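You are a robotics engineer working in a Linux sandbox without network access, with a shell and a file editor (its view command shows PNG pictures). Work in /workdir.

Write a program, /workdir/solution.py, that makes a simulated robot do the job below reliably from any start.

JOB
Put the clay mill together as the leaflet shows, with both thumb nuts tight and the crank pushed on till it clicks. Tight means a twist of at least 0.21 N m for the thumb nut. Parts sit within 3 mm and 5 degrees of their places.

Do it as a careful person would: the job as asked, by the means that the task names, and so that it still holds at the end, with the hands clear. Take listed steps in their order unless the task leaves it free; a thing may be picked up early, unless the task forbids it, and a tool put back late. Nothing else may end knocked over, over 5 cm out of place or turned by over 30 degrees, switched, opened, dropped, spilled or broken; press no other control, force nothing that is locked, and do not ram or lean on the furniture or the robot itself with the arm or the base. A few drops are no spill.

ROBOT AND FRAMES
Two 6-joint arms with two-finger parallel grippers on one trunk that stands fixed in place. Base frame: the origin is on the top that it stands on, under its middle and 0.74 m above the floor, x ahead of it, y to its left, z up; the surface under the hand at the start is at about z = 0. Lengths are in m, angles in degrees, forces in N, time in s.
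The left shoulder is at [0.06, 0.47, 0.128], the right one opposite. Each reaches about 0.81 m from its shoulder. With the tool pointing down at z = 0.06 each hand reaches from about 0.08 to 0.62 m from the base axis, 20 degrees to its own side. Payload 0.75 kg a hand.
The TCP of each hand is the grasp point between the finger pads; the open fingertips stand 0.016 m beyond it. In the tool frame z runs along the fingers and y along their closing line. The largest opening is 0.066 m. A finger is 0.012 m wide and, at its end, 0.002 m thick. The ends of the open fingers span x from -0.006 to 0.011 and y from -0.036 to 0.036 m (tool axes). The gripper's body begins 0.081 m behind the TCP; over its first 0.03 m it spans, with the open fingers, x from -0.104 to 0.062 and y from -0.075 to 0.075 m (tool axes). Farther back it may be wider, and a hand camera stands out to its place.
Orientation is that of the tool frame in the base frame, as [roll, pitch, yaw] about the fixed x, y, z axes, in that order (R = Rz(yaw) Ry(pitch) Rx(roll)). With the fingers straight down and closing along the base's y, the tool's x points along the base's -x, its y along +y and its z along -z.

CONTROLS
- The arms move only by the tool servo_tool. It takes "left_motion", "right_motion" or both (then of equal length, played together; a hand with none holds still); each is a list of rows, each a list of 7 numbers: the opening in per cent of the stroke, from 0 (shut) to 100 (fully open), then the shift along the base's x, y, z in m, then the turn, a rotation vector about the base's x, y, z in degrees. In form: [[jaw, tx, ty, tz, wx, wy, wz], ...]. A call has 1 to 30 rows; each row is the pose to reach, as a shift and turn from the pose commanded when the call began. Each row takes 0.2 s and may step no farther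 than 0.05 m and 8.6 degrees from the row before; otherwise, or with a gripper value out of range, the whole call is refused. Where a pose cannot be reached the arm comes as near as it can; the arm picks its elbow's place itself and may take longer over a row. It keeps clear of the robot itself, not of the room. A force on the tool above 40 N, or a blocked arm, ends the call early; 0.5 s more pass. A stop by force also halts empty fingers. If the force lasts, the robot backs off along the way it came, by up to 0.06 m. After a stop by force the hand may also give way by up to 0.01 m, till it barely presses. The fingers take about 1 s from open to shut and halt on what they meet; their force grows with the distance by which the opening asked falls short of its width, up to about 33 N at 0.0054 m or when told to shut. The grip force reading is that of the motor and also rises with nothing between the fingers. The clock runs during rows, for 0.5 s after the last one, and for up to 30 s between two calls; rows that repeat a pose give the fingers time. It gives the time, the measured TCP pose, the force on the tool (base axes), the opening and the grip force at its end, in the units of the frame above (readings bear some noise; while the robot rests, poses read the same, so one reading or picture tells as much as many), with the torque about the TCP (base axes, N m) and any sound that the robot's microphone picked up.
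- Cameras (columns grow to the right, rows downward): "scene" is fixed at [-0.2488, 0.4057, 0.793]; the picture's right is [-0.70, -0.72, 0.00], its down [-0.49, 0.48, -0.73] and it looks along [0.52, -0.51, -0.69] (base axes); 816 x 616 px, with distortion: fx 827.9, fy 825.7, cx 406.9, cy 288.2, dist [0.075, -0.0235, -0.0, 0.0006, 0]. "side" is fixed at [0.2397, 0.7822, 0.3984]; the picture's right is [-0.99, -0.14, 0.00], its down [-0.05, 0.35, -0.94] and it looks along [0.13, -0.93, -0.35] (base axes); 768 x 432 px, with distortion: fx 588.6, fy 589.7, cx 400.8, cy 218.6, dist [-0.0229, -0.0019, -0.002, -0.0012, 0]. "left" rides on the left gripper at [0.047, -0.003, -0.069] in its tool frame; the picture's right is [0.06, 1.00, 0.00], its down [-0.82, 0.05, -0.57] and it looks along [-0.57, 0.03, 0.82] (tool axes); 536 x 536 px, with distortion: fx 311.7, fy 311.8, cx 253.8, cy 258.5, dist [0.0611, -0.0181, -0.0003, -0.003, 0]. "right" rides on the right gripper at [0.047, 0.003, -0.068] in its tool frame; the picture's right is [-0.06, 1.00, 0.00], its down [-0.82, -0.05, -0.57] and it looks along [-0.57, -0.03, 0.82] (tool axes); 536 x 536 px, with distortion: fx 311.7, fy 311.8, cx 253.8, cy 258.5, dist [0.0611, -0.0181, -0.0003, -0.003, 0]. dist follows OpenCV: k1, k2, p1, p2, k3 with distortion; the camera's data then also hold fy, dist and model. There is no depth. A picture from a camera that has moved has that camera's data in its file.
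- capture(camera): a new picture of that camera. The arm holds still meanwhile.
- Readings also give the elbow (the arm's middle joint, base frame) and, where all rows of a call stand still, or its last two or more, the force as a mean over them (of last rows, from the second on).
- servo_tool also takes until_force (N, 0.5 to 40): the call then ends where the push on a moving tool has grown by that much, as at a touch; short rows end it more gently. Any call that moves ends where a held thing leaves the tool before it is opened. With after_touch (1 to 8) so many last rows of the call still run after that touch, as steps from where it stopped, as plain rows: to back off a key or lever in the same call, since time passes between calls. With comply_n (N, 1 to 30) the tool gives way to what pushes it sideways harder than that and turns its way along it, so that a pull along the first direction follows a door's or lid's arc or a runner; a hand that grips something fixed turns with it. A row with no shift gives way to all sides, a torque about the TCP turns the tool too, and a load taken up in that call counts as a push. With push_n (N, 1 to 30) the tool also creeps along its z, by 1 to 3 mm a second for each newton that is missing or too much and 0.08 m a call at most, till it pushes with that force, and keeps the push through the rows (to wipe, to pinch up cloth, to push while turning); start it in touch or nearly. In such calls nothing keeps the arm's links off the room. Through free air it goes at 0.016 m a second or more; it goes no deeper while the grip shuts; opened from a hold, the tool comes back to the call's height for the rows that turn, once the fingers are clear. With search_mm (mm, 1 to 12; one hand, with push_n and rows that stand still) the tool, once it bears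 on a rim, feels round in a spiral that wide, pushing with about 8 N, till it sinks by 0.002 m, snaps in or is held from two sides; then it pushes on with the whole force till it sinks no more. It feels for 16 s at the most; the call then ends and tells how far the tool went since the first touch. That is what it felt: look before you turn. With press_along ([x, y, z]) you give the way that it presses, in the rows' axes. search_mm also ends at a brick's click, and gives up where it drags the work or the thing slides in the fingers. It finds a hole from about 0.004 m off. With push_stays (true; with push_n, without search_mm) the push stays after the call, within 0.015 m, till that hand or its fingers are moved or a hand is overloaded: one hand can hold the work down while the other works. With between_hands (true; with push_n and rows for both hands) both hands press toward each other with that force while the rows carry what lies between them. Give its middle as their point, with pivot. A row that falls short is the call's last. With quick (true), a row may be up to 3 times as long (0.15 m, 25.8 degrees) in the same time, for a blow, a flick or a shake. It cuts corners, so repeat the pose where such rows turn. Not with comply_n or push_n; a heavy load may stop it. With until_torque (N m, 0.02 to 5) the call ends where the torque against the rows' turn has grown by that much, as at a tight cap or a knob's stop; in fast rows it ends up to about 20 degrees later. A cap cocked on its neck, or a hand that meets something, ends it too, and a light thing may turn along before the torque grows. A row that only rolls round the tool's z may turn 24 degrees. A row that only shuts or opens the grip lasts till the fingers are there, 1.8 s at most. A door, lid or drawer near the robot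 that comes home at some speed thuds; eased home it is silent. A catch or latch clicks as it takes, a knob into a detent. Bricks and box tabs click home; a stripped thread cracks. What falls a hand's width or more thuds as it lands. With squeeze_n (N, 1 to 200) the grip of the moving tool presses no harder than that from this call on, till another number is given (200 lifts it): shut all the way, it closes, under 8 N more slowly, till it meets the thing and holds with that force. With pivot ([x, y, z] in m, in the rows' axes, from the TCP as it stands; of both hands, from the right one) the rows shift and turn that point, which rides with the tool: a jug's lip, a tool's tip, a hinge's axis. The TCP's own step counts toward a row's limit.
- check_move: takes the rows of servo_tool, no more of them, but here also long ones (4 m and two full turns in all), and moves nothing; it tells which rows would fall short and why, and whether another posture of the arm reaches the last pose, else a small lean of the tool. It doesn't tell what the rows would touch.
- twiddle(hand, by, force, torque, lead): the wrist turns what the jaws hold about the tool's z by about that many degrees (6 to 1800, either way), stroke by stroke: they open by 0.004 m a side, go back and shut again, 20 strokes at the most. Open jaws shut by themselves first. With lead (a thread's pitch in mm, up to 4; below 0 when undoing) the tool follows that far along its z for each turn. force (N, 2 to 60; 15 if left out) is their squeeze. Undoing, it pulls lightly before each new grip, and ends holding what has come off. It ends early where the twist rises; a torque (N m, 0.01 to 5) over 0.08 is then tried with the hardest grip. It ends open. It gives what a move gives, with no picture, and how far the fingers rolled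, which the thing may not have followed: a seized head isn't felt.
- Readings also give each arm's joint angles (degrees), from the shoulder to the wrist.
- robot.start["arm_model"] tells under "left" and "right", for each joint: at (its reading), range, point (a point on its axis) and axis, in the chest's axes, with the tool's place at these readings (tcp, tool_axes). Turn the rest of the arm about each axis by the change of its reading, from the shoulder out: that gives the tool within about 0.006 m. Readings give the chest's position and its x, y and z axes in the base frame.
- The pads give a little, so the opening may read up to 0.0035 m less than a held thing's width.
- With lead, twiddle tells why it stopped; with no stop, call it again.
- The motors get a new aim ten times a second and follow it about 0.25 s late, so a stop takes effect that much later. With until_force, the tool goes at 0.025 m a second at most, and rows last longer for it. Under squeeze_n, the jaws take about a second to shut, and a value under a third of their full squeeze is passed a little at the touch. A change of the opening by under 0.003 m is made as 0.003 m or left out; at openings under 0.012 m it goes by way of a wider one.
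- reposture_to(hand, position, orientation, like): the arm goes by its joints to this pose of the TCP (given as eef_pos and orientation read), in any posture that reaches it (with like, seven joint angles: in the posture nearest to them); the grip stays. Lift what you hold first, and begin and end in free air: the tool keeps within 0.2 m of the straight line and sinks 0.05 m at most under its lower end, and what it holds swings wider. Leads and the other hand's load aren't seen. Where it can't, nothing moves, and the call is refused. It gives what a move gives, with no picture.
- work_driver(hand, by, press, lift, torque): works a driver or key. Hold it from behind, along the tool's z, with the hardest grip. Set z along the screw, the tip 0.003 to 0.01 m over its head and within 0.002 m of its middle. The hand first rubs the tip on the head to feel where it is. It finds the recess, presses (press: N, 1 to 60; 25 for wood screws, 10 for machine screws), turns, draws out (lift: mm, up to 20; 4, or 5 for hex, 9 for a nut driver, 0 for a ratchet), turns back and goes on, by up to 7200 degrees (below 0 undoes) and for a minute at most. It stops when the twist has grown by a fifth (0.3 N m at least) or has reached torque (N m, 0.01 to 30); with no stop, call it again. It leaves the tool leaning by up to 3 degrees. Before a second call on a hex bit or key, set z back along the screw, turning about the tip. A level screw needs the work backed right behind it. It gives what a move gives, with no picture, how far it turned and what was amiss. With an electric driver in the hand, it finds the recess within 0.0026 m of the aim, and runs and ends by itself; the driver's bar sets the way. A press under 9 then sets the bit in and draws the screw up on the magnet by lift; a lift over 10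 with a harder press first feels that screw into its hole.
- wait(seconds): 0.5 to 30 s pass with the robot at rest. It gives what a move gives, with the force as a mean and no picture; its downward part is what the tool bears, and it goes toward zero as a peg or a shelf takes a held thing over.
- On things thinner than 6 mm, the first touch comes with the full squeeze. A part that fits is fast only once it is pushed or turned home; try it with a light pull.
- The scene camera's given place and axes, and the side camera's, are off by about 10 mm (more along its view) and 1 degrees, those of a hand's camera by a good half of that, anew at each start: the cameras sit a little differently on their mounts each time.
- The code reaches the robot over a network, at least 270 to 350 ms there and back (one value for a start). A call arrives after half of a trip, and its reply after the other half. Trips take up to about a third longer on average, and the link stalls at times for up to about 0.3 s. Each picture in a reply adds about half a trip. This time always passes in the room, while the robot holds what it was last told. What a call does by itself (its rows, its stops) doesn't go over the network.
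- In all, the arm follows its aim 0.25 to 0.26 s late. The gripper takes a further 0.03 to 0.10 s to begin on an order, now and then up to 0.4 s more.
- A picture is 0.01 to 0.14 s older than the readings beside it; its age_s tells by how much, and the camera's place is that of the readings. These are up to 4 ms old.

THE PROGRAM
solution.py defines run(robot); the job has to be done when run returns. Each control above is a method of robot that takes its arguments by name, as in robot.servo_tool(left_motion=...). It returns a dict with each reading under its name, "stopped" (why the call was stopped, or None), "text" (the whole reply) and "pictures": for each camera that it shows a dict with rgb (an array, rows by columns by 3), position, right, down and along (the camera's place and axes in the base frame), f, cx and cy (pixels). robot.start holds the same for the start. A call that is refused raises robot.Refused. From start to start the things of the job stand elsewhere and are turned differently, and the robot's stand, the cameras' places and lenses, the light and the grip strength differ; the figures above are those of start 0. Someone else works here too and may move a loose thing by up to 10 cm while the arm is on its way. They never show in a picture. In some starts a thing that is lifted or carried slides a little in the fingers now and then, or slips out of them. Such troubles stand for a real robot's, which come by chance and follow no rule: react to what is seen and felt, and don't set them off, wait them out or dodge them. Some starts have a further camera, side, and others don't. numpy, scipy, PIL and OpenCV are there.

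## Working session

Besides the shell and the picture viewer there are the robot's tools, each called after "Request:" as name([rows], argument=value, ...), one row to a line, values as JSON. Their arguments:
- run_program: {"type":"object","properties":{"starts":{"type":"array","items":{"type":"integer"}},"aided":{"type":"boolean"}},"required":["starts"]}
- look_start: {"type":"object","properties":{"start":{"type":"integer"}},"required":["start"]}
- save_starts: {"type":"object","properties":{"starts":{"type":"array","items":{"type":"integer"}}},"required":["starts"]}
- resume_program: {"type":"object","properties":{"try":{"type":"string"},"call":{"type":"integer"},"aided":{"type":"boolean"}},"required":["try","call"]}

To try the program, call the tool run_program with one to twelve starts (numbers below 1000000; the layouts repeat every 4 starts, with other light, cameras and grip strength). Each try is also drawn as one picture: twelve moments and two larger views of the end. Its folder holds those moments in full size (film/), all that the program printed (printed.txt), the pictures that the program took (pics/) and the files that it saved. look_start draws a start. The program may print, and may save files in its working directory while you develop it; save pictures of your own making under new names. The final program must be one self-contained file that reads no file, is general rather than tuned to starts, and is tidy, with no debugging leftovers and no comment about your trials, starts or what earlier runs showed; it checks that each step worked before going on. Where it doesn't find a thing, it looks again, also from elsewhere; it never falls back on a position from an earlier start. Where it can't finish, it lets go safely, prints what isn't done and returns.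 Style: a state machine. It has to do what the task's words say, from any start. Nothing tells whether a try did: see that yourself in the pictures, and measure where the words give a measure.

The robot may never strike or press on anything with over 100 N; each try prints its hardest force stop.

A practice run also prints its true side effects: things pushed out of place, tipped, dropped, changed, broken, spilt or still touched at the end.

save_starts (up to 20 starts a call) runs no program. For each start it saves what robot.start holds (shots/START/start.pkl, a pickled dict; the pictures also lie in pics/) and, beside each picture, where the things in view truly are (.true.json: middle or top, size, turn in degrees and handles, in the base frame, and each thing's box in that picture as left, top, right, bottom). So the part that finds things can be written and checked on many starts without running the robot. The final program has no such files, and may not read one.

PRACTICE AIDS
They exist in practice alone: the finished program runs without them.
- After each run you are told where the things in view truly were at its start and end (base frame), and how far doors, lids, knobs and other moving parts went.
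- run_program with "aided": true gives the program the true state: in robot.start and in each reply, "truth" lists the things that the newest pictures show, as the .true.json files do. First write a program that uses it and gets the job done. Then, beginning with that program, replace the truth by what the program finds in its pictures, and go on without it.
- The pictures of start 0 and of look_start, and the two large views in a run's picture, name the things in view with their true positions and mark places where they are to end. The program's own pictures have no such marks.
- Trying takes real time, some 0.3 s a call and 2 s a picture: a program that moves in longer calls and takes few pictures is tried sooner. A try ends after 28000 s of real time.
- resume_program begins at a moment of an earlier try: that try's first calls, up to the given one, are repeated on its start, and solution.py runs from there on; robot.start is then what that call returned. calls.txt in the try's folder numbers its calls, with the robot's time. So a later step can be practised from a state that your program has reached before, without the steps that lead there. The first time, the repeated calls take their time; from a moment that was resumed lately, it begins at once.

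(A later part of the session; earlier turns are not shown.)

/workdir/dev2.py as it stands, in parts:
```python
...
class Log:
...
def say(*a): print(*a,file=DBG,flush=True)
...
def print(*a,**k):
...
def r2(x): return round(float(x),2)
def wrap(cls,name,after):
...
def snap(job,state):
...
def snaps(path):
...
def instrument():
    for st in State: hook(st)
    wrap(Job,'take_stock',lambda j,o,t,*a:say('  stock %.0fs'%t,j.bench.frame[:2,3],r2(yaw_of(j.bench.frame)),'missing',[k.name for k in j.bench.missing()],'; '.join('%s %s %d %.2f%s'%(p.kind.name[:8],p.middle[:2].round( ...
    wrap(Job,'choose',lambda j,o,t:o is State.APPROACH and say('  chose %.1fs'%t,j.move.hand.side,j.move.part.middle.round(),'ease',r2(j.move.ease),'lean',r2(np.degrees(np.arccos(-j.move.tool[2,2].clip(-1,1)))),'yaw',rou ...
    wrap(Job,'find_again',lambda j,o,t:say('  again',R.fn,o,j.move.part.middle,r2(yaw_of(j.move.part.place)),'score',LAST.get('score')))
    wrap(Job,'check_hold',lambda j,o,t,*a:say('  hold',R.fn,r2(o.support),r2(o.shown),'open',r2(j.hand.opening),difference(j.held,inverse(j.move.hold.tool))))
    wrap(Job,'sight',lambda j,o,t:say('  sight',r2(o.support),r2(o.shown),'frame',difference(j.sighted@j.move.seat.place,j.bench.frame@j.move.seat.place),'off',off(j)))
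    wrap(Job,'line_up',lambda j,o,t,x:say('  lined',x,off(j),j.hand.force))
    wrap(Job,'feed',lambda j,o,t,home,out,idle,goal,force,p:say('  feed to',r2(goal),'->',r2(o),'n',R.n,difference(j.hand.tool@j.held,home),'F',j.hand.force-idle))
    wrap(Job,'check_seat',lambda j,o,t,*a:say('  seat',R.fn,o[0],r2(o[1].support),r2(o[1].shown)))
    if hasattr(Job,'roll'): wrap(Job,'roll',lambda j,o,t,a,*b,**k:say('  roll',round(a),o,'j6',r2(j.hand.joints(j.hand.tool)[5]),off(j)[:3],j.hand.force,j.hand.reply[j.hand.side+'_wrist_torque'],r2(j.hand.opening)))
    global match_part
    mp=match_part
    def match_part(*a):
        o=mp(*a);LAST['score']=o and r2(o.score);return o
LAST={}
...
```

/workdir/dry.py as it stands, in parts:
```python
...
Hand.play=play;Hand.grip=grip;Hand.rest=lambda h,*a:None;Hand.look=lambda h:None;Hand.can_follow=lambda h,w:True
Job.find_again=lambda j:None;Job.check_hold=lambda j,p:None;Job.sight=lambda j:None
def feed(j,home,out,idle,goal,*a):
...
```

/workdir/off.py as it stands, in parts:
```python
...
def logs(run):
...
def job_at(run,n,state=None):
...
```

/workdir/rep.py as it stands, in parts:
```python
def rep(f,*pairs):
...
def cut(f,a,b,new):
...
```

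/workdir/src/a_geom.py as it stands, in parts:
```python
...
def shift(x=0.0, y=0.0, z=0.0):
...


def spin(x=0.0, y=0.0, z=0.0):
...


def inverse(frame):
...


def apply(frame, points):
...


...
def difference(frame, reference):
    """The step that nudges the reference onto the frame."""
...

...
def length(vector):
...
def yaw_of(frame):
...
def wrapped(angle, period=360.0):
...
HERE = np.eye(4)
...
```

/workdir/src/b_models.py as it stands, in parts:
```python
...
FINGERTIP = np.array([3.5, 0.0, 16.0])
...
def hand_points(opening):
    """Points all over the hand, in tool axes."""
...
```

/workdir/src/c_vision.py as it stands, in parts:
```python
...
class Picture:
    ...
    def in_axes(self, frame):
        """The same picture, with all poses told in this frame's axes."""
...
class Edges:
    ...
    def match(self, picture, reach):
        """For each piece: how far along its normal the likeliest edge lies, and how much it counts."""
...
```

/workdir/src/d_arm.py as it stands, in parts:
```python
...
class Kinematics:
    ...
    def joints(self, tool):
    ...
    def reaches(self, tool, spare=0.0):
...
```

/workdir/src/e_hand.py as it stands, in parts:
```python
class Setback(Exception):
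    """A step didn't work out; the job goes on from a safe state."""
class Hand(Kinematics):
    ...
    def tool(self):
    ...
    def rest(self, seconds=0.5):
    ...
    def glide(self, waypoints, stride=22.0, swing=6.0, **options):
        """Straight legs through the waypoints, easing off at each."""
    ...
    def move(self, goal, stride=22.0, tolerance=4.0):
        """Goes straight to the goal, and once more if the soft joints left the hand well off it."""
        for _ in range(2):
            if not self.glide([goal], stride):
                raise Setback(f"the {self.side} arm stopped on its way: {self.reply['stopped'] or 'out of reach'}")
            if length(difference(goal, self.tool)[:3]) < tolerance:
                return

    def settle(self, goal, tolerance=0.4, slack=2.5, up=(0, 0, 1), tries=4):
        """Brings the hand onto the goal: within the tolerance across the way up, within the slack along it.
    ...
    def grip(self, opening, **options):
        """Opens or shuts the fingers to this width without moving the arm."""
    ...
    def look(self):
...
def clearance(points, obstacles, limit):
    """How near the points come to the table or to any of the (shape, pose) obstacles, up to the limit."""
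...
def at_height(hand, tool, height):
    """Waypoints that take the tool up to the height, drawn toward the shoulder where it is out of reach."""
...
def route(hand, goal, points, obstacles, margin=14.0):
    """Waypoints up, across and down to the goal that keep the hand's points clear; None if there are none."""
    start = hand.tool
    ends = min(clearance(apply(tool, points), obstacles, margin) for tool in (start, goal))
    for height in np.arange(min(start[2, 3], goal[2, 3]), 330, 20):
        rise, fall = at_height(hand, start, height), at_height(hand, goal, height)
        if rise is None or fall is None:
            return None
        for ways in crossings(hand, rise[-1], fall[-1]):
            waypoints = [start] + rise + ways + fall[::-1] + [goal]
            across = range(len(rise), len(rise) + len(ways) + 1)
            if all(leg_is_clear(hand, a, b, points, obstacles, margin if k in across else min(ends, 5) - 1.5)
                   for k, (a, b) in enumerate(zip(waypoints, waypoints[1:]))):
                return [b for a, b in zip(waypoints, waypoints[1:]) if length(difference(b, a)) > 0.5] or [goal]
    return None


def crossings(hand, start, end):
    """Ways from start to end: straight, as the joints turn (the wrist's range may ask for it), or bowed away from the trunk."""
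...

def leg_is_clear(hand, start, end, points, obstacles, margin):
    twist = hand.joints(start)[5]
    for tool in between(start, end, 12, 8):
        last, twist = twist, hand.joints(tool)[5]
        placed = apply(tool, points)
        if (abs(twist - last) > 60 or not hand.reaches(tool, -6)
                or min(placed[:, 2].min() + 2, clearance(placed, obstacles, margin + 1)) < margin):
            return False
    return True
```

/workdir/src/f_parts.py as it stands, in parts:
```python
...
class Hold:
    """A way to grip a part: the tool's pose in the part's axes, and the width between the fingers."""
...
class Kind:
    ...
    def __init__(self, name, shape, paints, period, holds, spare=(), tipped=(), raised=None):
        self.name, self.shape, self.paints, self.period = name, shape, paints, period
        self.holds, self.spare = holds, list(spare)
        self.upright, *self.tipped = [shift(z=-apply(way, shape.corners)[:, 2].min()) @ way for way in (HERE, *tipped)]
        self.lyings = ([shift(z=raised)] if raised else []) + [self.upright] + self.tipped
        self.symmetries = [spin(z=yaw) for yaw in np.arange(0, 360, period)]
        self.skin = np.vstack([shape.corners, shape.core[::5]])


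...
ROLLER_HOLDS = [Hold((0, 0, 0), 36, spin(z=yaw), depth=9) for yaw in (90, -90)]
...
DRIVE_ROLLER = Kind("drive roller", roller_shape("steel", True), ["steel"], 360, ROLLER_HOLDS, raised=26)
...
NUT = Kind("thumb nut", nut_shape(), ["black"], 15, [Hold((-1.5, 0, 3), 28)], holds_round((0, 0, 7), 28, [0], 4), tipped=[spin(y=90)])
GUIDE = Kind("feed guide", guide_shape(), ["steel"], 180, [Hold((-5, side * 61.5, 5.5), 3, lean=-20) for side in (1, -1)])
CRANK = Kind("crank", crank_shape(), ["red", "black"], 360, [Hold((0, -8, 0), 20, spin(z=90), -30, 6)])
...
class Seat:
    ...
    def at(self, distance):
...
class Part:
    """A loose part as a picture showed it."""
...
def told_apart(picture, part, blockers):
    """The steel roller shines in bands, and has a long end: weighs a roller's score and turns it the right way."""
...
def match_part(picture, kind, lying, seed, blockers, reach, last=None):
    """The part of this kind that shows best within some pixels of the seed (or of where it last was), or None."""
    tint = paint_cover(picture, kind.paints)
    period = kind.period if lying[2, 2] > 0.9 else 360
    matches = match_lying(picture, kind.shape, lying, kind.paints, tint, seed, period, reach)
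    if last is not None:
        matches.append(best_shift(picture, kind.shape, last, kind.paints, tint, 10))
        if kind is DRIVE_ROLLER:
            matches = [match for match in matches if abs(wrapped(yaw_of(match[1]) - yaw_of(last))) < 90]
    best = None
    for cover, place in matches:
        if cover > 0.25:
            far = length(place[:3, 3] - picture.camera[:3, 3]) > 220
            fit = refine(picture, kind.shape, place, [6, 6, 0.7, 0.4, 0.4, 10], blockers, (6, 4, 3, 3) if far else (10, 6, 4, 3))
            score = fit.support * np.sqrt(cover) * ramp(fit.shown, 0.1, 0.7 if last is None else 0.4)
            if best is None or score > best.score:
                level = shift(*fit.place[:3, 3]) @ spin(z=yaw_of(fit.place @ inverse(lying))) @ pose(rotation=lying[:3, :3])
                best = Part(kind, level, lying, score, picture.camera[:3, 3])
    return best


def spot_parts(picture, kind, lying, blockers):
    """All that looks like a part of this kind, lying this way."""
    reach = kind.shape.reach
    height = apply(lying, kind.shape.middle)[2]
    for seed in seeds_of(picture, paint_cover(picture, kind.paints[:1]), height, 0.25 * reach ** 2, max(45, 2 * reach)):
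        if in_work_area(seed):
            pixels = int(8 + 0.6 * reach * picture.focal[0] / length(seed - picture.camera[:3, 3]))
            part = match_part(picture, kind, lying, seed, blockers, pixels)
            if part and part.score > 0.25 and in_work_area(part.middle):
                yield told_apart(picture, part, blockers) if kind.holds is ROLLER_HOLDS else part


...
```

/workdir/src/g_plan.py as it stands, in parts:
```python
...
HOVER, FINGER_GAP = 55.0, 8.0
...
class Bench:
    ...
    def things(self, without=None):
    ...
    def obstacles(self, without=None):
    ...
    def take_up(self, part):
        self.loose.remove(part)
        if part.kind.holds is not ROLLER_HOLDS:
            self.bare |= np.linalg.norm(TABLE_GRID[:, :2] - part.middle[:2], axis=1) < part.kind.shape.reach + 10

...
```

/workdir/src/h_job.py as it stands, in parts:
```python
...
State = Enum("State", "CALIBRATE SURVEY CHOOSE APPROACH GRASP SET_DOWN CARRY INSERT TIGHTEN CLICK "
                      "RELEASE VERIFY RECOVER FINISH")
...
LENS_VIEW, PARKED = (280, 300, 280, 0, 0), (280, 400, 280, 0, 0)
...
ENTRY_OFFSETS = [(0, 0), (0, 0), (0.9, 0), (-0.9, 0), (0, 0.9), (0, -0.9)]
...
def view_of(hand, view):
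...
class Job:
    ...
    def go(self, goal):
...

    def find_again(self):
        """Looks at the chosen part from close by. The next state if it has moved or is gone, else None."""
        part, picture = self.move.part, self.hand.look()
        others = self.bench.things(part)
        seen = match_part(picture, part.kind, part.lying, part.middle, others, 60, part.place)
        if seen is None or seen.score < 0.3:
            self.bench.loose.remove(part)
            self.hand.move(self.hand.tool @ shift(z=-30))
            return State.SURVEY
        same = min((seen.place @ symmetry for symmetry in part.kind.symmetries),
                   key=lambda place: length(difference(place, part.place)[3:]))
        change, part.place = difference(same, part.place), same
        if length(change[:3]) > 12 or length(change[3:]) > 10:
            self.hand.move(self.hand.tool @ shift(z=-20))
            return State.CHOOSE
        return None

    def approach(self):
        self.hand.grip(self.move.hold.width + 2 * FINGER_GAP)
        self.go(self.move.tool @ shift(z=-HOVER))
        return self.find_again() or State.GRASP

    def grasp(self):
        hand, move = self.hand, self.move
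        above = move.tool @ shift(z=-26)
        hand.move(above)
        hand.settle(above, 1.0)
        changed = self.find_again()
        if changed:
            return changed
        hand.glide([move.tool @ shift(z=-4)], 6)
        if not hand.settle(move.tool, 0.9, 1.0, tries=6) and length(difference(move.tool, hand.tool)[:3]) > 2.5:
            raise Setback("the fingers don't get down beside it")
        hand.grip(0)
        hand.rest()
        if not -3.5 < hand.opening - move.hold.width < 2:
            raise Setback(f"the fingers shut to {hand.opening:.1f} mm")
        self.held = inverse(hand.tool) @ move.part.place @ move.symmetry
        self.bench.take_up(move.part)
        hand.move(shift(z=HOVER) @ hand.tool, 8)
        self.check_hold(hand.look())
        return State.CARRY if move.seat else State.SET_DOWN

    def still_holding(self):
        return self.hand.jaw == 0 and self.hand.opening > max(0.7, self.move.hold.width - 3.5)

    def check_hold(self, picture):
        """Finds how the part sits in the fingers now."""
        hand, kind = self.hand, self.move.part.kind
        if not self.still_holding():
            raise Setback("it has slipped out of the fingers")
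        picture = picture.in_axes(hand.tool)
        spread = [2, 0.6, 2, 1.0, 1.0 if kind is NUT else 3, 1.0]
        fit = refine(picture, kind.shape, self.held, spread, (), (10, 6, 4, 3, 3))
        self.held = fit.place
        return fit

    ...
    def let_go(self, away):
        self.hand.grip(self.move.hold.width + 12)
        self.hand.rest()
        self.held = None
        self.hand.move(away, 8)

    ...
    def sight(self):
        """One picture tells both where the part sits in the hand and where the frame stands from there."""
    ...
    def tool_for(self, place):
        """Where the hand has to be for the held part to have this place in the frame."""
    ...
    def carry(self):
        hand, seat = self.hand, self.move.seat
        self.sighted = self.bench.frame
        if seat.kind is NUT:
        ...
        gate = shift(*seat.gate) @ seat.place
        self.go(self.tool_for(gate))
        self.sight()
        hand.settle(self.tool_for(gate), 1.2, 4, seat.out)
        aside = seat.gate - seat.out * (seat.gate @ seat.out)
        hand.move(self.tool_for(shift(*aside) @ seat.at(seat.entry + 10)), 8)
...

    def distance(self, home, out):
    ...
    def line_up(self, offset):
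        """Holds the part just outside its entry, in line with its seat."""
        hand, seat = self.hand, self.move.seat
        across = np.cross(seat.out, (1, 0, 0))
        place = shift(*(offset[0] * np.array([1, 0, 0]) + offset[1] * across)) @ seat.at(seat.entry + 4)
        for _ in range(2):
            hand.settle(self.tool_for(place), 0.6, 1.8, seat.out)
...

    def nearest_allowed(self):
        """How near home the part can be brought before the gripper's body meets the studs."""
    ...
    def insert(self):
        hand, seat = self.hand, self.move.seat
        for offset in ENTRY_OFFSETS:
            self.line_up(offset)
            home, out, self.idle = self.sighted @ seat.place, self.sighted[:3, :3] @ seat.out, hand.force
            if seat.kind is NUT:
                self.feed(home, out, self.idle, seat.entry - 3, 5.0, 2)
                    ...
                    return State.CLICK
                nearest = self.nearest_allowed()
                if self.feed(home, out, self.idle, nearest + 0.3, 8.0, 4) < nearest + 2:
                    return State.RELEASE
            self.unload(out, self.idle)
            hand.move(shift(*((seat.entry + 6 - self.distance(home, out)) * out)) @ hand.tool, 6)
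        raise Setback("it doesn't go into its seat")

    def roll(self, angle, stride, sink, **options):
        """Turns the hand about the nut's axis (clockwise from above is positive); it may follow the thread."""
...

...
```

View /workdir/v/a.png

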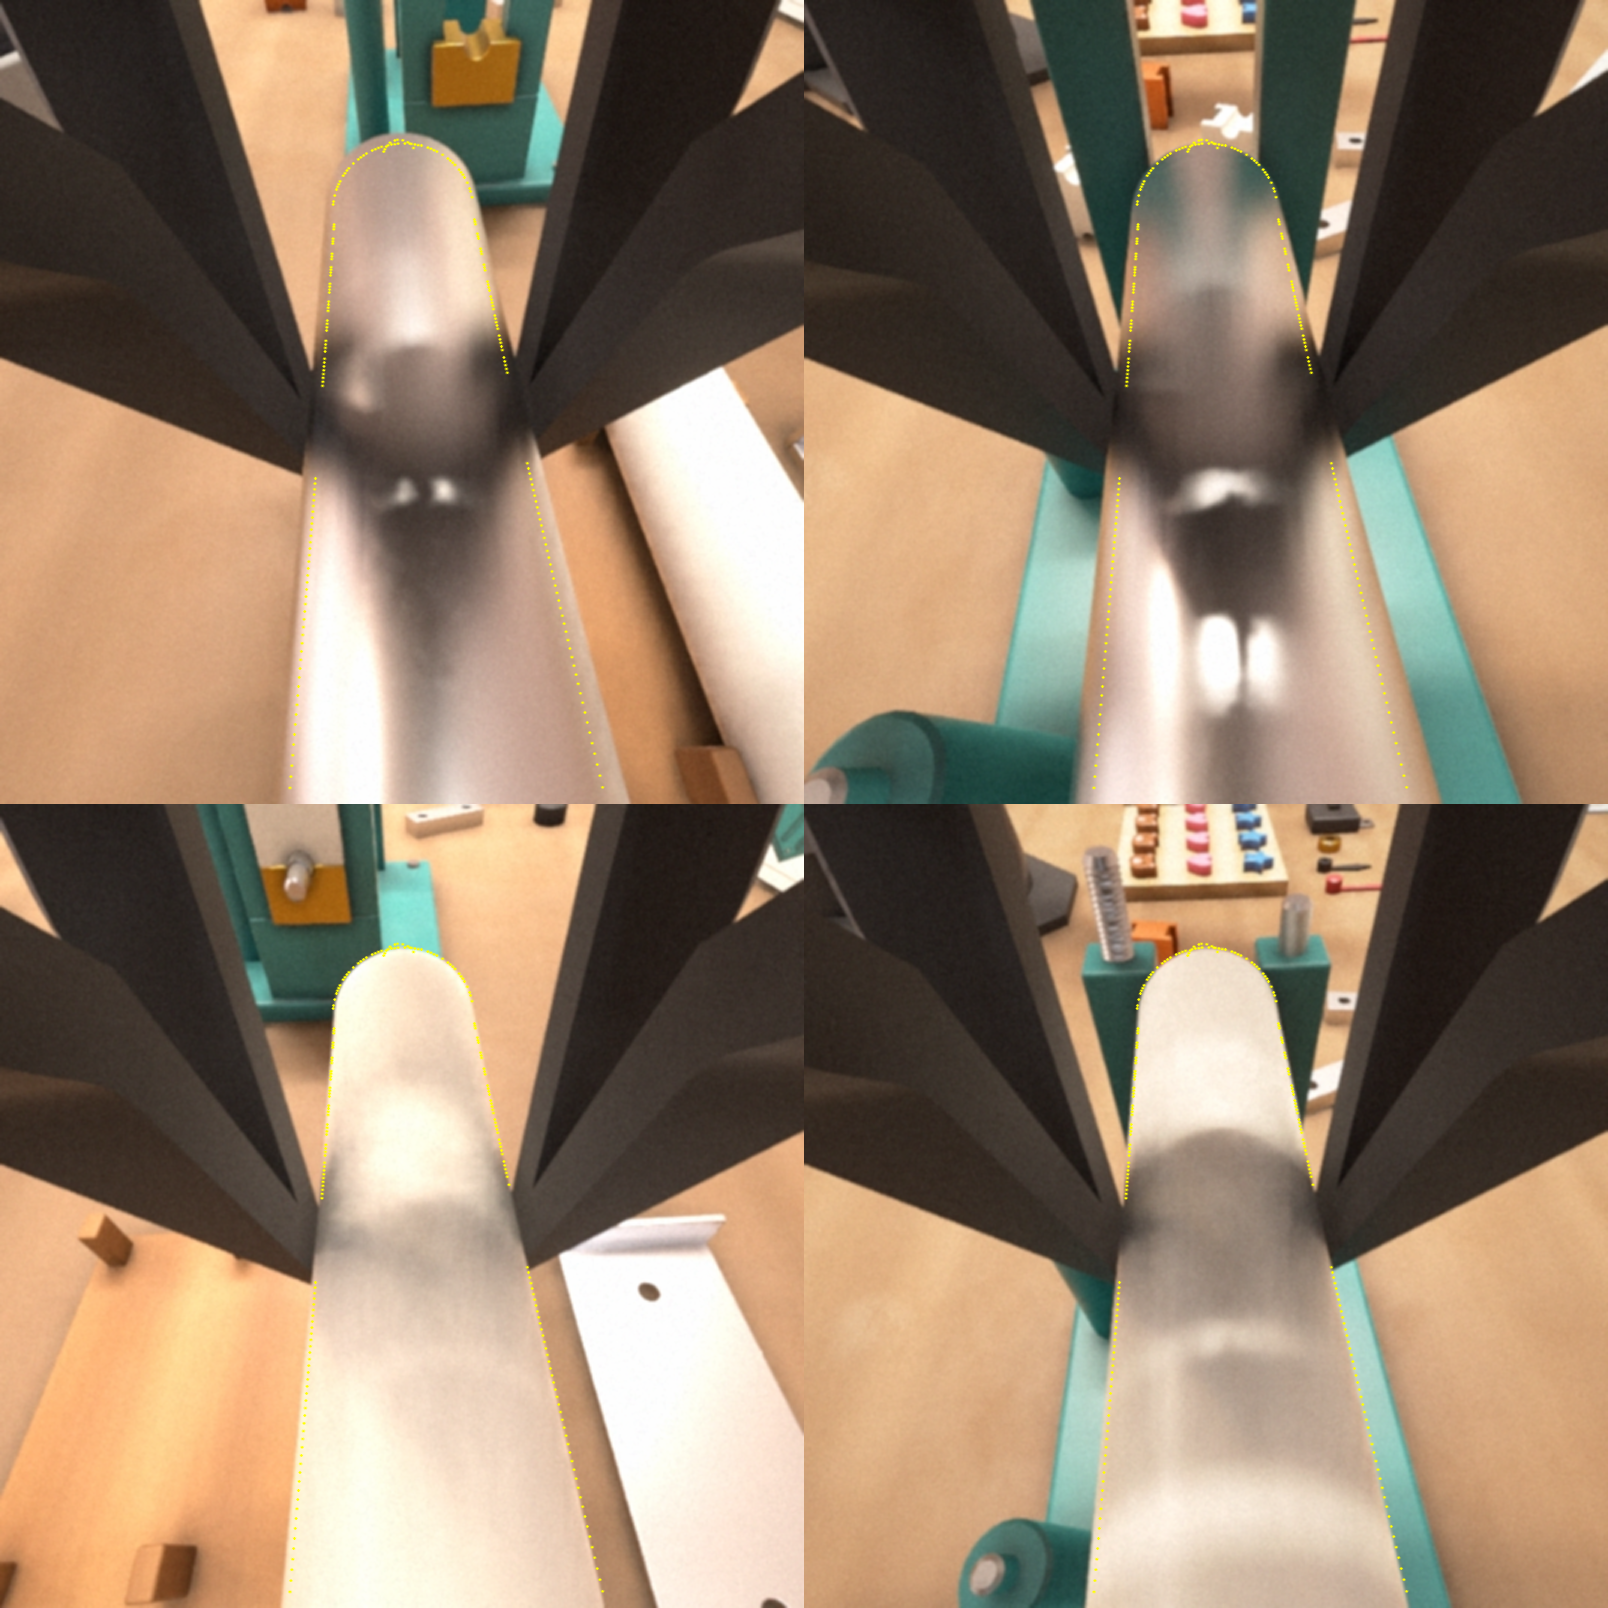

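```bash
cd /workdir; export OPENBLAS_NUM_THREADS=1; python - <<'E'
from off import *
J=job_at('013_start3',542);h=J.hand;goal=view_of(h,PARKED)
pts=hand_points(h.opening);obs=J.bench.obstacles()
print(h.tool[:3,3],h.joints(h.tool),[clearance(apply(t,pts),obs,30) for t in (h.tool,goal)])
for ht in np.arange(170,330,20):
    r,f=at_height(h,h.tool,ht),at_height(h,goal,ht)
    if r is None or f is None: print(ht,r is None,f is None);continue
    print(ht,[x[:3,3] for x in r],[leg_is_clear(h,a,b,pts,obs,3.5) for a,b in zip([h.tool]+r,r)],[[leg_is_clear(h,a,b,pts,obs,10) for a,b in zip([r[-1]]+w,w+[f[-1]])] for w in crossings(h,r[-1],f[-1])][:2])
L=J.L;t=[(l[2].get('time'),l[0]) for l in L if 'time' in l[2]]
S=snaps('runs/013_start3/snap.pkl');T={}
tm=lambda n:[l[2]['time'] for l in L[:n+1] if 'time' in l[2]][-1]
for a,b in zip(S,S[1:]): T.setdefault(a['state'],[]).append((tm(b['n'])-tm(a['n']),b['n']-a['n']))
for k,v in T.items(): print(k,len(v),np.mean(v,0))
E
grep -n "GRASP n=" runs/013_start3/debug.txt | head -3; sed -n '76,103p' runs/013_start3/calls.txt | tr '\n' ';'
```

```text
[276.59 -14.24 167.48] [ 67.88  56.39  12.   -10.11 128.32 -23.61] [np.float64(27.54244346866437), 30]
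170 [array([276.59, -14.24, 167.48]), array([269.72, -28.68, 170.  ])] [False, True] [[True], [True, True, True]]
190 [array([276.59, -14.24, 167.48]), array([266.28, -35.91, 190.  ])] [False, True] [[True], [True, True, True]]
210 [array([276.59, -14.24, 167.48]), array([262.85, -43.13, 210.  ])] [False, False] [[True], [True, True, True]]
230 [array([276.59, -14.24, 167.48]), array([254.25, -61.19, 230.  ])] [False, False] [[True], [True, True, True]]
250 [array([276.59, -14.24, 167.48]), array([245.66, -79.25, 250.  ])] [False, False] [[True], [True, True, True]]
270 [array([276.59, -14.24, 167.48]), array([ 235.35, -100.93,  270.  ])] [False, False] [[True], [True, True, True]]
290 [array([276.59, -14.24, 167.48]), array([ 221.6 , -129.82,  290.  ])] [False, True] [[True], [True, True, True]]
310 [array([276.59, -14.24, 167.48]), array([ 202.7 , -169.56,  310.  ])] [False, True] [[True], [True, True, True]]
CHOOSE 18 [5.13 1.67]
APPROACH 7 [8.49 4.  ]
GRASP 7 [30.89 12.43]
CARRY 6 [28.63 10.83]
INSERT 6 [111.33  33.33]
RELEASE 6 [11.  5.]
VERIFY 6 [0. 1.]
SET_DOWN 1 [67.8 25. ]
RECOVER 10 [2.7 1. ]
7:GRASP n=79 t=201 brass bearing (right) right
26:GRASP n=147 t=390 brass bearing (left) left
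45:GRASP n=205 t=546 drive roller right
76 198.1 s servo_tool;77 199.5 s servo_tool;78 201.0 s servo_tool;79 201.3 s capture;80 203.6 s servo_tool;81 207.7 s servo_tool;82 208.1 s capture;83 210.8 s servo_tool;84 215.3 s servo_tool;85 219.4 s servo_tool;86 221.2 s servo_tool;87 222.6 s wait;88 225.7 s servo_tool;89 227.9 s servo_tool;90 228.3 s capture;91 231.3 s servo_tool;92 233.0 s servo_tool;93 235.7 s servo_tool;94 237.3 s servo_tool;95 240.7 s servo_tool;96 244.2 s servo_tool;97 247.6 s servo_tool;98 249.3 s servo_tool;99 249.7 s capture;100 254.0 s servo_tool;101 258.0 s servo_tool;102 260.7 s servo_tool;103 265.0 s servo_tool;
```

```bash
cd /workdir; export OPENBLAS_NUM_THREADS=1; python - <<'E'
from rep import *
rep('src/e_hand.py','''            if all(leg_is_clear(hand, a, b, points, obstacles, margin if k in across else min(ends, 5) - 1.5)
''','''            if all(leg_is_clear(hand, a, b, points, obstacles, margin if k in across else min(ends, 5) - 1.5, k < len(rise))
''','def leg_is_clear(hand, start, end, points, obstacles, margin):','def leg_is_clear(hand, start, end, points, obstacles, margin, leaving):',
'''not hand.reaches(tool, -6)
''','''not (leaving or hand.reaches(tool, -6))
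''')
rep('src/f_parts.py','Hold((-5, side * 61.5, 5.5), 3','Hold((-5, side * 61.5, 6.5), 3','''        self.skin = np.vstack''','''        self.rolls = holds is ROLLER_HOLDS
        self.skin = np.vstack''','if kind.holds is ROLLER_HOLDS else part','if kind.rolls else part',
'''        if kind is DRIVE_ROLLER:
            matches = [match for match in matches if abs(wrapped(yaw_of(match[1]) - yaw_of(last))) < 90]
''','','''[6, 6, 0.7, 0.4, 0.4, 10]''','[6, 6, 0.3 if kind.rolls else 0.7, 0.4, 0.4, 10]')
rep('src/g_plan.py','if part.kind.holds is not ROLLER_HOLDS:','if not part.kind.rolls:')
cut('src/h_job.py','    def find_again(self):','        hand.glide([move.tool @ shift(z=-4)], 6)','''    def approach(self):
        """Looks at the chosen part from just above it; at a roller from the side, where both its ends show."""
        hand, move, part = self.hand, self.move, self.move.part
        hand.grip(move.hold.width + 2 * FINGER_GAP)
        views = [move.tool @ shift(z=-HOVER)]
        if part.kind.rolls:
            views = [views[0] @ shift(x=FINGERTIP[0]) @ spin(z=yaw) @ shift(-18, 0, -15) for yaw in (90, -90)]
            views.sort(key=lambda view: abs(hand.joints(view)[5]) + 999 * (not hand.reaches(view)))
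        self.go(views[0])
        picture, others = hand.look(), self.bench.things(part)
        seen = match_part(picture, part.kind, part.lying, part.middle, others, 60, part.place)
        if seen is None or seen.score < 0.3:
            self.bench.loose.remove(part)
            return State.SURVEY
        if part.kind.rolls:
            seen = told_apart(picture, seen, others)
        same = min((seen.place @ symmetry for symmetry in part.kind.symmetries),
                   key=lambda place: length(difference(place, part.place)[3:]))
        change, part.place = difference(same, part.place), same
        return State.CHOOSE if length(change[:3]) > 12 or length(change[3:]) > 10 else State.GRASP

    def still_there(self):
        """A last look before the fingers go down beside the part."""
        part = self.move.part
        picture = self.hand.look().in_axes(part.place)
        spread = [2, 0.05, 0.2, 0.2, 0.2, 1] if part.kind.rolls else [2, 2, 0.7, 0.4, 0.4, 3]
        fit = refine(picture, part.kind.shape, HERE, spread, (), (8, 5, 3, 3))
        if fit.support > 0.35:
            part.place = part.place @ fit.place
        return fit.support > 0.35

    def grasp(self):
        hand, move = self.hand, self.move
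        if move.part.kind.rolls:
            self.go(move.tool @ shift(z=-HOVER))
        hand.move(move.tool @ shift(z=-30))
        if not self.still_there():
            raise Setback("it doesn't lie where it was seen")
''')
rep('src/h_job.py','''        spread = [2, 0.6, 2, 1.0, 1.0 if kind is NUT else 3, 1.0]
''','''        spread = [0.05 if kind.rolls else 2, 0.6, 2, 1.0, 1.0 if kind is NUT else 3, 1.0]
''','''        hand.settle(self.tool_for(gate), 1.2, 4, seat.out)
''','''        if seat.kind.rolls:
            hand.settle(self.tool_for(gate), 1.5, 8)
''','''        for _ in range(2):
            hand.settle(self.tool_for(place), 0.6, 1.8, seat.out)
            self.sight()
            if length(difference(self.tool_for(place), hand.tool)[:3]) < 3:
                break
        hand.settle(self.tool_for(place), 0.4, 1.8, seat.out)
''','''        self.sight()
        hand.settle(self.tool_for(place), 0.5, 2.0, seat.out, tries=3)
''','''        across = np.cross(seat.out, (1, 0, 0))
        place = shift(*(offset[0] * np.array([1, 0, 0]) + offset[1] * across)) @ seat.at(seat.entry + 4)
''','''        place = shift(*(offset[0] * np.array([1, 0, 0]) + offset[1] * np.cross(seat.out, (1, 0, 0)))) @ seat.at(seat.entry + 4)
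''','''        for offset in ENTRY_OFFSETS:
            self.line_up(offset)
''','''        for offset in ENTRY_OFFSETS:
            self.line_up(offset)
            hold = self.held
''','''                nearest = self.nearest_allowed()
''','''                nearest = self.nearest_allowed()
                hand.glide([shift(*(-max(self.distance(home, out) - nearest - 7, 0) * out)) @ hand.tool], 5, until_force=8)
''','''            hand.move(shift(*((seat.entry + 6 - self.distance(home, out)) * out)) @ hand.tool, 6)
''','''            hand.move(shift(*((seat.entry + 8 - self.distance(home, out)) * out)) @ hand.tool, 6)
            if seat.kind.rolls:
                self.note_caught_end(hold)
''','''    def roll(self''','''    def note_caught_end(self, hold):
        """A roller whose end came down on a bearing has tipped in the fingers: that end lies farther out than thought."""
        self.check_hold(self.hand.look())
        tipped = (inverse(hold) @ self.held)[2, 1]
        if abs(tipped) > 0.02:
            self.held = self.held @ shift(y=1.8 * np.sign(tipped))

    def roll(self''','''        self.hand.grip(self.move.hold.width + 12)
        self.hand.rest()
''','''        self.hand.grip(self.move.hold.width + 12)
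''','''        hand.grip(0)
        hand.rest()
        if not -3.5''','''        hand.grip(0)
        if not -3.5''')
rep('dev2.py',"""    wrap(Job,'find_again',lambda j,o,t:say('  again',R.fn,o,j.move.part.middle,r2(yaw_of(j.move.part.place)),'score',LAST.get('score')))
""","""    wrap(Job,'approach',lambda j,o,t:say('  again',R.fn,o.name,j.move.part.middle,r2(yaw_of(j.move.part.place)),'score',LAST.get('score')))
    wrap(Job,'still_there',lambda j,o,t:say('  there',R.fn,o,j.move.part.middle,r2(yaw_of(j.move.part.place)),'support',LAST.get('fit')))
""","""    global match_part
""","""    global match_part,refine
    rf=refine
    def refine(*a,**k):
        o=rf(*a,**k);LAST['fit']=r2(o.support);return o
""")
rep('dry.py','Job.find_again=lambda j:None;',"import lib;lib.match_part=lambda p,k,l,s,b,r,last:Part(k,last,l,1,s);lib.told_apart=lambda p,s,o:s;Job.still_there=lambda j:True;")
E
python - <<'E'
import sys;sys.path.insert(0,'/workdir')
from off import *
L=logs('013_start3')
for i in range(84,90): print(i,L[i][0],L[i][2]['time'],L[i][2]['right_gripper_width'],L[i][2]['right_gripper_force'])
E
python dry.py 0 2 > v/o0.txt 2>&1 & python dry.py 9 3 > v/o1.txt 2>&1; wait; cat v/o0.txt v/o1.txt | uniq -c | cut -c1-200; ./mk.sh
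```

```text
84 servo_tool 215.3 0.0429 0.0
85 servo_tool 219.4 0.0429 0.1
86 servo_tool 221.2 0.0266 33.9
87 wait 222.6 0.0266 34.0
88 servo_tool 225.7 0.0266 32.8
89 servo_tool 227.9 0.0266 32.6
      1 The clay mill is put together.
      1 0 22 26s r r*[120, -120] r r l[140, -40] r r*[120, -160] r r l[140, -40] r l[140, -40] r r l*[140, -40] r l[140, -20] r l*[140, 20] r r r
      1 The clay mill is put together.
      1 2 19 20s l[140, 40] r l r l[140, -40] r l r l[140, -40] r l l[140, 40] r l l[140, 40] r l r r
      1 The clay mill is put together.
      1 9 20 22s l[140, 0] r l*[120, 160] l r l[140, -20] r l r l[140, -20] r l l[140, 40] r l l[140, 40] r l r r
      1 The clay mill is put together.
      1 3 18 19s r l r l[140, -40] r l r l[140, -40] r l l[140, 40] r l l[140, 0] r l r r
```

```bash
cd /workdir && ls && wc -l src/*.py && ls runs | tail -20 && cat mk.sh && cat dev2.py
```

```text
__pycache__
ba.py
cal1.py
crop.py
dev.py
dev2.py
dry.py
ex1.py
ex2.py
ex3.py
ex4.py
ex5.py
ex6.py
ex7.py
geo.py
joint.py
lib.py
m1.pkl
m2.pkl
m3.pkl
m4.pkl
m5.pkl
m6.pkl
m8.pkl
meas1.py
meas2.py
meas3.py
meas4.py
meas5.py
meas6.py
meas7.py
meas8.py
meas9.py
mk.sh
mont.py
off.py
old_geom.py
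pics
pm.py
rep.py
runs
shots
solution.py
src
start0
t1.pkl
t1.py
t2.pkl
t2.py
t3.pkl
t3.py
t4.py
t5.py
t6.py
t7.py
v
xlib.py
  222 src/a_geom.py
  175 src/b_models.py
  269 src/c_vision.py
  112 src/d_arm.py
  181 src/e_hand.py
  176 src/f_parts.py
  156 src/g_plan.py
  491 src/h_job.py
 1782 total
002_start0
003_start0
004_start1
005_start2
006_start1
007_start1
008_start0
008_start11
008_start13
008_start2
008_start3
008_start4
008_start6
008_start9
009_start1
010_start1
011_start1
012_start1
012_start2
013_start3
#!/bin/bash
# mk.sh [extra python line]: dev build
cd /workdir; cat src/[a-h]_*.py dev2.py > solution.py; [ -n "$1" ] && echo "$1" >> solution.py; [ -n "$2" ] && cat "$2" >> solution.py; python -m py_compile solution.py


import os, pickle, time, functools, traceback
np.set_printoptions(precision=2,suppress=True,linewidth=220)
class Log:
    def __init__(s,r):
        s.r=r;s.start=r.start;s.Refused=r.Refused;s.n=0;s.fn='';s.t=0;s.f=open('log.pkl','wb')
        pickle.dump(('start',{},{k:v for k,v in r.start.items() if k!='pictures'},None),s.f)
    def __getattr__(s,name):
        def f(**kw):
            s.n+=1;d=getattr(s.r,name)(**kw);fn=None;s.t=d.get('time',s.t)
            if name=='capture': fn=max((x for x in os.listdir('pics') if x.endswith('.png')),key=lambda x:int(x.split('_')[0]))[:-4];s.fn=fn
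            pickle.dump((name,kw,{k:v for k,v in d.items() if k!='pictures'},fn),s.f);s.f.flush()
            extra=[l for l in d['text'].split('\n') if not l.startswith(('time','left_','right_','chest','taken')) and 'allow a turn' not in l and 'so far' not in l]
            if name!='check_move' and (extra or d.get('stopped')): say('   !![%d %s]'%(s.n,name),extra or d.get('stopped'))
            if name=='check_move' and 'would fall short' in d['text']: say('   !!check',d['text'][-200:].replace('\n',' '))
            return d
        return f
DBG=open('debug.txt','w')
def say(*a): print(*a,file=DBG,flush=True)
_print=print
def print(*a,**k):
    _print(*a,**k)
    if 'file' not in k: _print('PRINT',*a,file=DBG,flush=True)
def r2(x): return round(float(x),2)
def wrap(cls,name,after):
    f=getattr(cls,name)
    def g(self,*a,**k):
        t=time.process_time();o=f(self,*a,**k)
        try: after(self,o,time.process_time()-t,*a,**k)
        except Exception: say(traceback.format_exc())
        return o
    setattr(cls,name,g)
def snap(job,state):
    "the job's state in plain data, for resume and offline work"
    mv=job.move;b=job.bench;K=KINDS
    ly=lambda k,l:[i for i,x in enumerate(k.lyings) if x is l][0]
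    pp=lambda p:(K.index(p.kind),p.place,ly(p.kind,p.lying),p.score,p.eye)
    d=dict(state=state.name,n=R.n,hands=[(h.errors,h.mount,h.told,h.wood,h.jaw,h.shoulder) for h in job.hands],hand=job.hands.index(job.hand),frame=b.frame,bare=b.bare,
       loose=[pp(p) for p in b.loose],fitted=[LEAFLET.index(s) for s in b.fitted],todo=[LEAFLET.index(s) for s in job.todo],
       plain={k:v for k,v in vars(job).items() if isinstance(v,(np.ndarray,float,int,bool,type(None))) and k not in('move','bench')})
    if mv:
        k=mv.part.kind;d['move']=(job.hands.index(mv.hand),pp(mv.part),b.loose.index(mv.part) if mv.part in b.loose else None,mv.symmetry,(k.holds+k.spare).index(mv.hold),mv.seat and LEAFLET.index(mv.seat),mv.spots,ly(k,mv.lying))
    pickle.dump(d,SNAP);SNAP.flush()
def restore(job,d):
    K=KINDS;ly=lambda k,i:k.lyings[i]
    pp=lambda t:Part(K[t[0]],t[1],ly(K[t[0]],t[2]),t[3],t[4])
    for h,(h.errors,h.mount,h.told,h.wood,h.jaw,h.shoulder) in zip(job.hands,d['hands']): pass
    job.hand=job.hands[d['hand']];b=job.bench=Bench(job.hands,d['frame']);b.bare=d['bare'];b.loose=[pp(t) for t in d['loose']]
    b.fitted=[LEAFLET[i] for i in d['fitted']];job.todo=[LEAFLET[i] for i in d['todo']];vars(job).update(d['plain'])
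    if 'move' in d:
        h,p,i,sym,ho,se,spot,l=d['move'];p=pp(p) if i is None else b.loose[i];k=p.kind
        job.move=Move(job.hands[h],p,sym,(k.holds+k.spare)[ho],0);job.move.seat=None if se is None else LEAFLET[se];job.move.spots=spot
        if l is not None: job.move.lying=ly(k,l)
    return State[d['state']]
def snaps(path):
    f=open(path,'rb');L=[]
    while True:
        try: L.append(pickle.load(f))
        except EOFError: return L
KINDS=list(dict.fromkeys(s.kind for s in LEAFLET))
def hook(state):
    f=getattr(Job,state.name.lower())
    def g(self):
        if self.bench: snap(self,state)
        say('%s n=%d t=%.0f %s %s'%(state.name,R.n,R.t,self.todo[0].name if self.todo else '',self.hand.side));return f(self)
    setattr(Job,state.name.lower(),g)
def off(j):
    s=j.move.seat;return difference(inverse(j.sighted)@j.hand.tool@j.held,s.place)
def instrument():
    for st in State: hook(st)
    wrap(Job,'take_stock',lambda j,o,t,*a:say('  stock %.0fs'%t,j.bench.frame[:2,3],r2(yaw_of(j.bench.frame)),'missing',[k.name for k in j.bench.missing()],'; '.join('%s %s %d %.2f%s'%(p.kind.name[:8],p.middle[:2].round(),yaw_of(p.place),p.score,'' if p.lying is p.kind.lyings[0] else ' TIPPED') for p in j.bench.loose)))
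    wrap(Job,'choose',lambda j,o,t:o is State.APPROACH and say('  chose %.1fs'%t,j.move.hand.side,j.move.part.middle.round(),'ease',r2(j.move.ease),'lean',r2(np.degrees(np.arccos(-j.move.tool[2,2].clip(-1,1)))),'yaw',round(yaw_of(j.move.tool@DOWN)),'w',j.move.hold.width,'spot',[x[:2,3] for x in j.move.spots[:1]]))
    wrap(Job,'approach',lambda j,o,t:say('  again',R.fn,o.name,j.move.part.middle,r2(yaw_of(j.move.part.place)),'score',LAST.get('score')))
    wrap(Job,'still_there',lambda j,o,t:say('  there',R.fn,o,j.move.part.middle,r2(yaw_of(j.move.part.place)),'support',LAST.get('fit')))
    wrap(Job,'check_hold',lambda j,o,t,*a:say('  hold',R.fn,r2(o.support),r2(o.shown),'open',r2(j.hand.opening),difference(j.held,inverse(j.move.hold.tool))))
    wrap(Job,'sight',lambda j,o,t:say('  sight',r2(o.support),r2(o.shown),'frame',difference(j.sighted@j.move.seat.place,j.bench.frame@j.move.seat.place),'off',off(j)))
    wrap(Job,'line_up',lambda j,o,t,x:say('  lined',x,off(j),j.hand.force))
    wrap(Job,'feed',lambda j,o,t,home,out,idle,goal,force,p:say('  feed to',r2(goal),'->',r2(o),'n',R.n,difference(j.hand.tool@j.held,home),'F',j.hand.force-idle))
    wrap(Job,'check_seat',lambda j,o,t,*a:say('  seat',R.fn,o[0],r2(o[1].support),r2(o[1].shown)))
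    if hasattr(Job,'roll'): wrap(Job,'roll',lambda j,o,t,a,*b,**k:say('  roll',round(a),o,'j6',r2(j.hand.joints(j.hand.tool)[5]),off(j)[:3],j.hand.force,j.hand.reply[j.hand.side+'_wrist_torque'],r2(j.hand.opening)))
    global match_part,refine
    rf=refine
    def refine(*a,**k):
        o=rf(*a,**k);LAST['fit']=r2(o.support);return o
    mp=match_part
    def match_part(*a):
        o=mp(*a);LAST['score']=o and r2(o.score);return o
LAST={}
RESUME=None
def run(robot):
    global R,SNAP
    R=Log(robot);SNAP=open('snap.pkl','wb');instrument()
    try:
        if RESUME:
            d=[d for d in snaps('/workdir/runs/%s/snap.pkl'%RESUME[0]) if d['n']==RESUME[1]][-1];R.n=d['n']
            if 'left' not in R.start.get('pictures',{}) or 'right' not in R.start.get('pictures',{}) or 'arm_model' not in R.start:
                st=pickle.load(open('/workdir/shots/0/start.pkl','rb'));R.start={**st,**{k:v for k,v in R.start.items() if k!='pictures'}}
                if 'left_eef_pos' not in robot.start: R.start.update({k:v for k,v in robot.wait(seconds=0.5).items() if k!='pictures'})
            job=Job(R);st=restore(job,d)
            (globals().get('experiment') or Job.run)(job,st)
        else: Job(R).run()
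    except Exception: print(traceback.format_exc())
    print('calls',R.n,'time',R.t,'cpu',round(time.process_time()))
```

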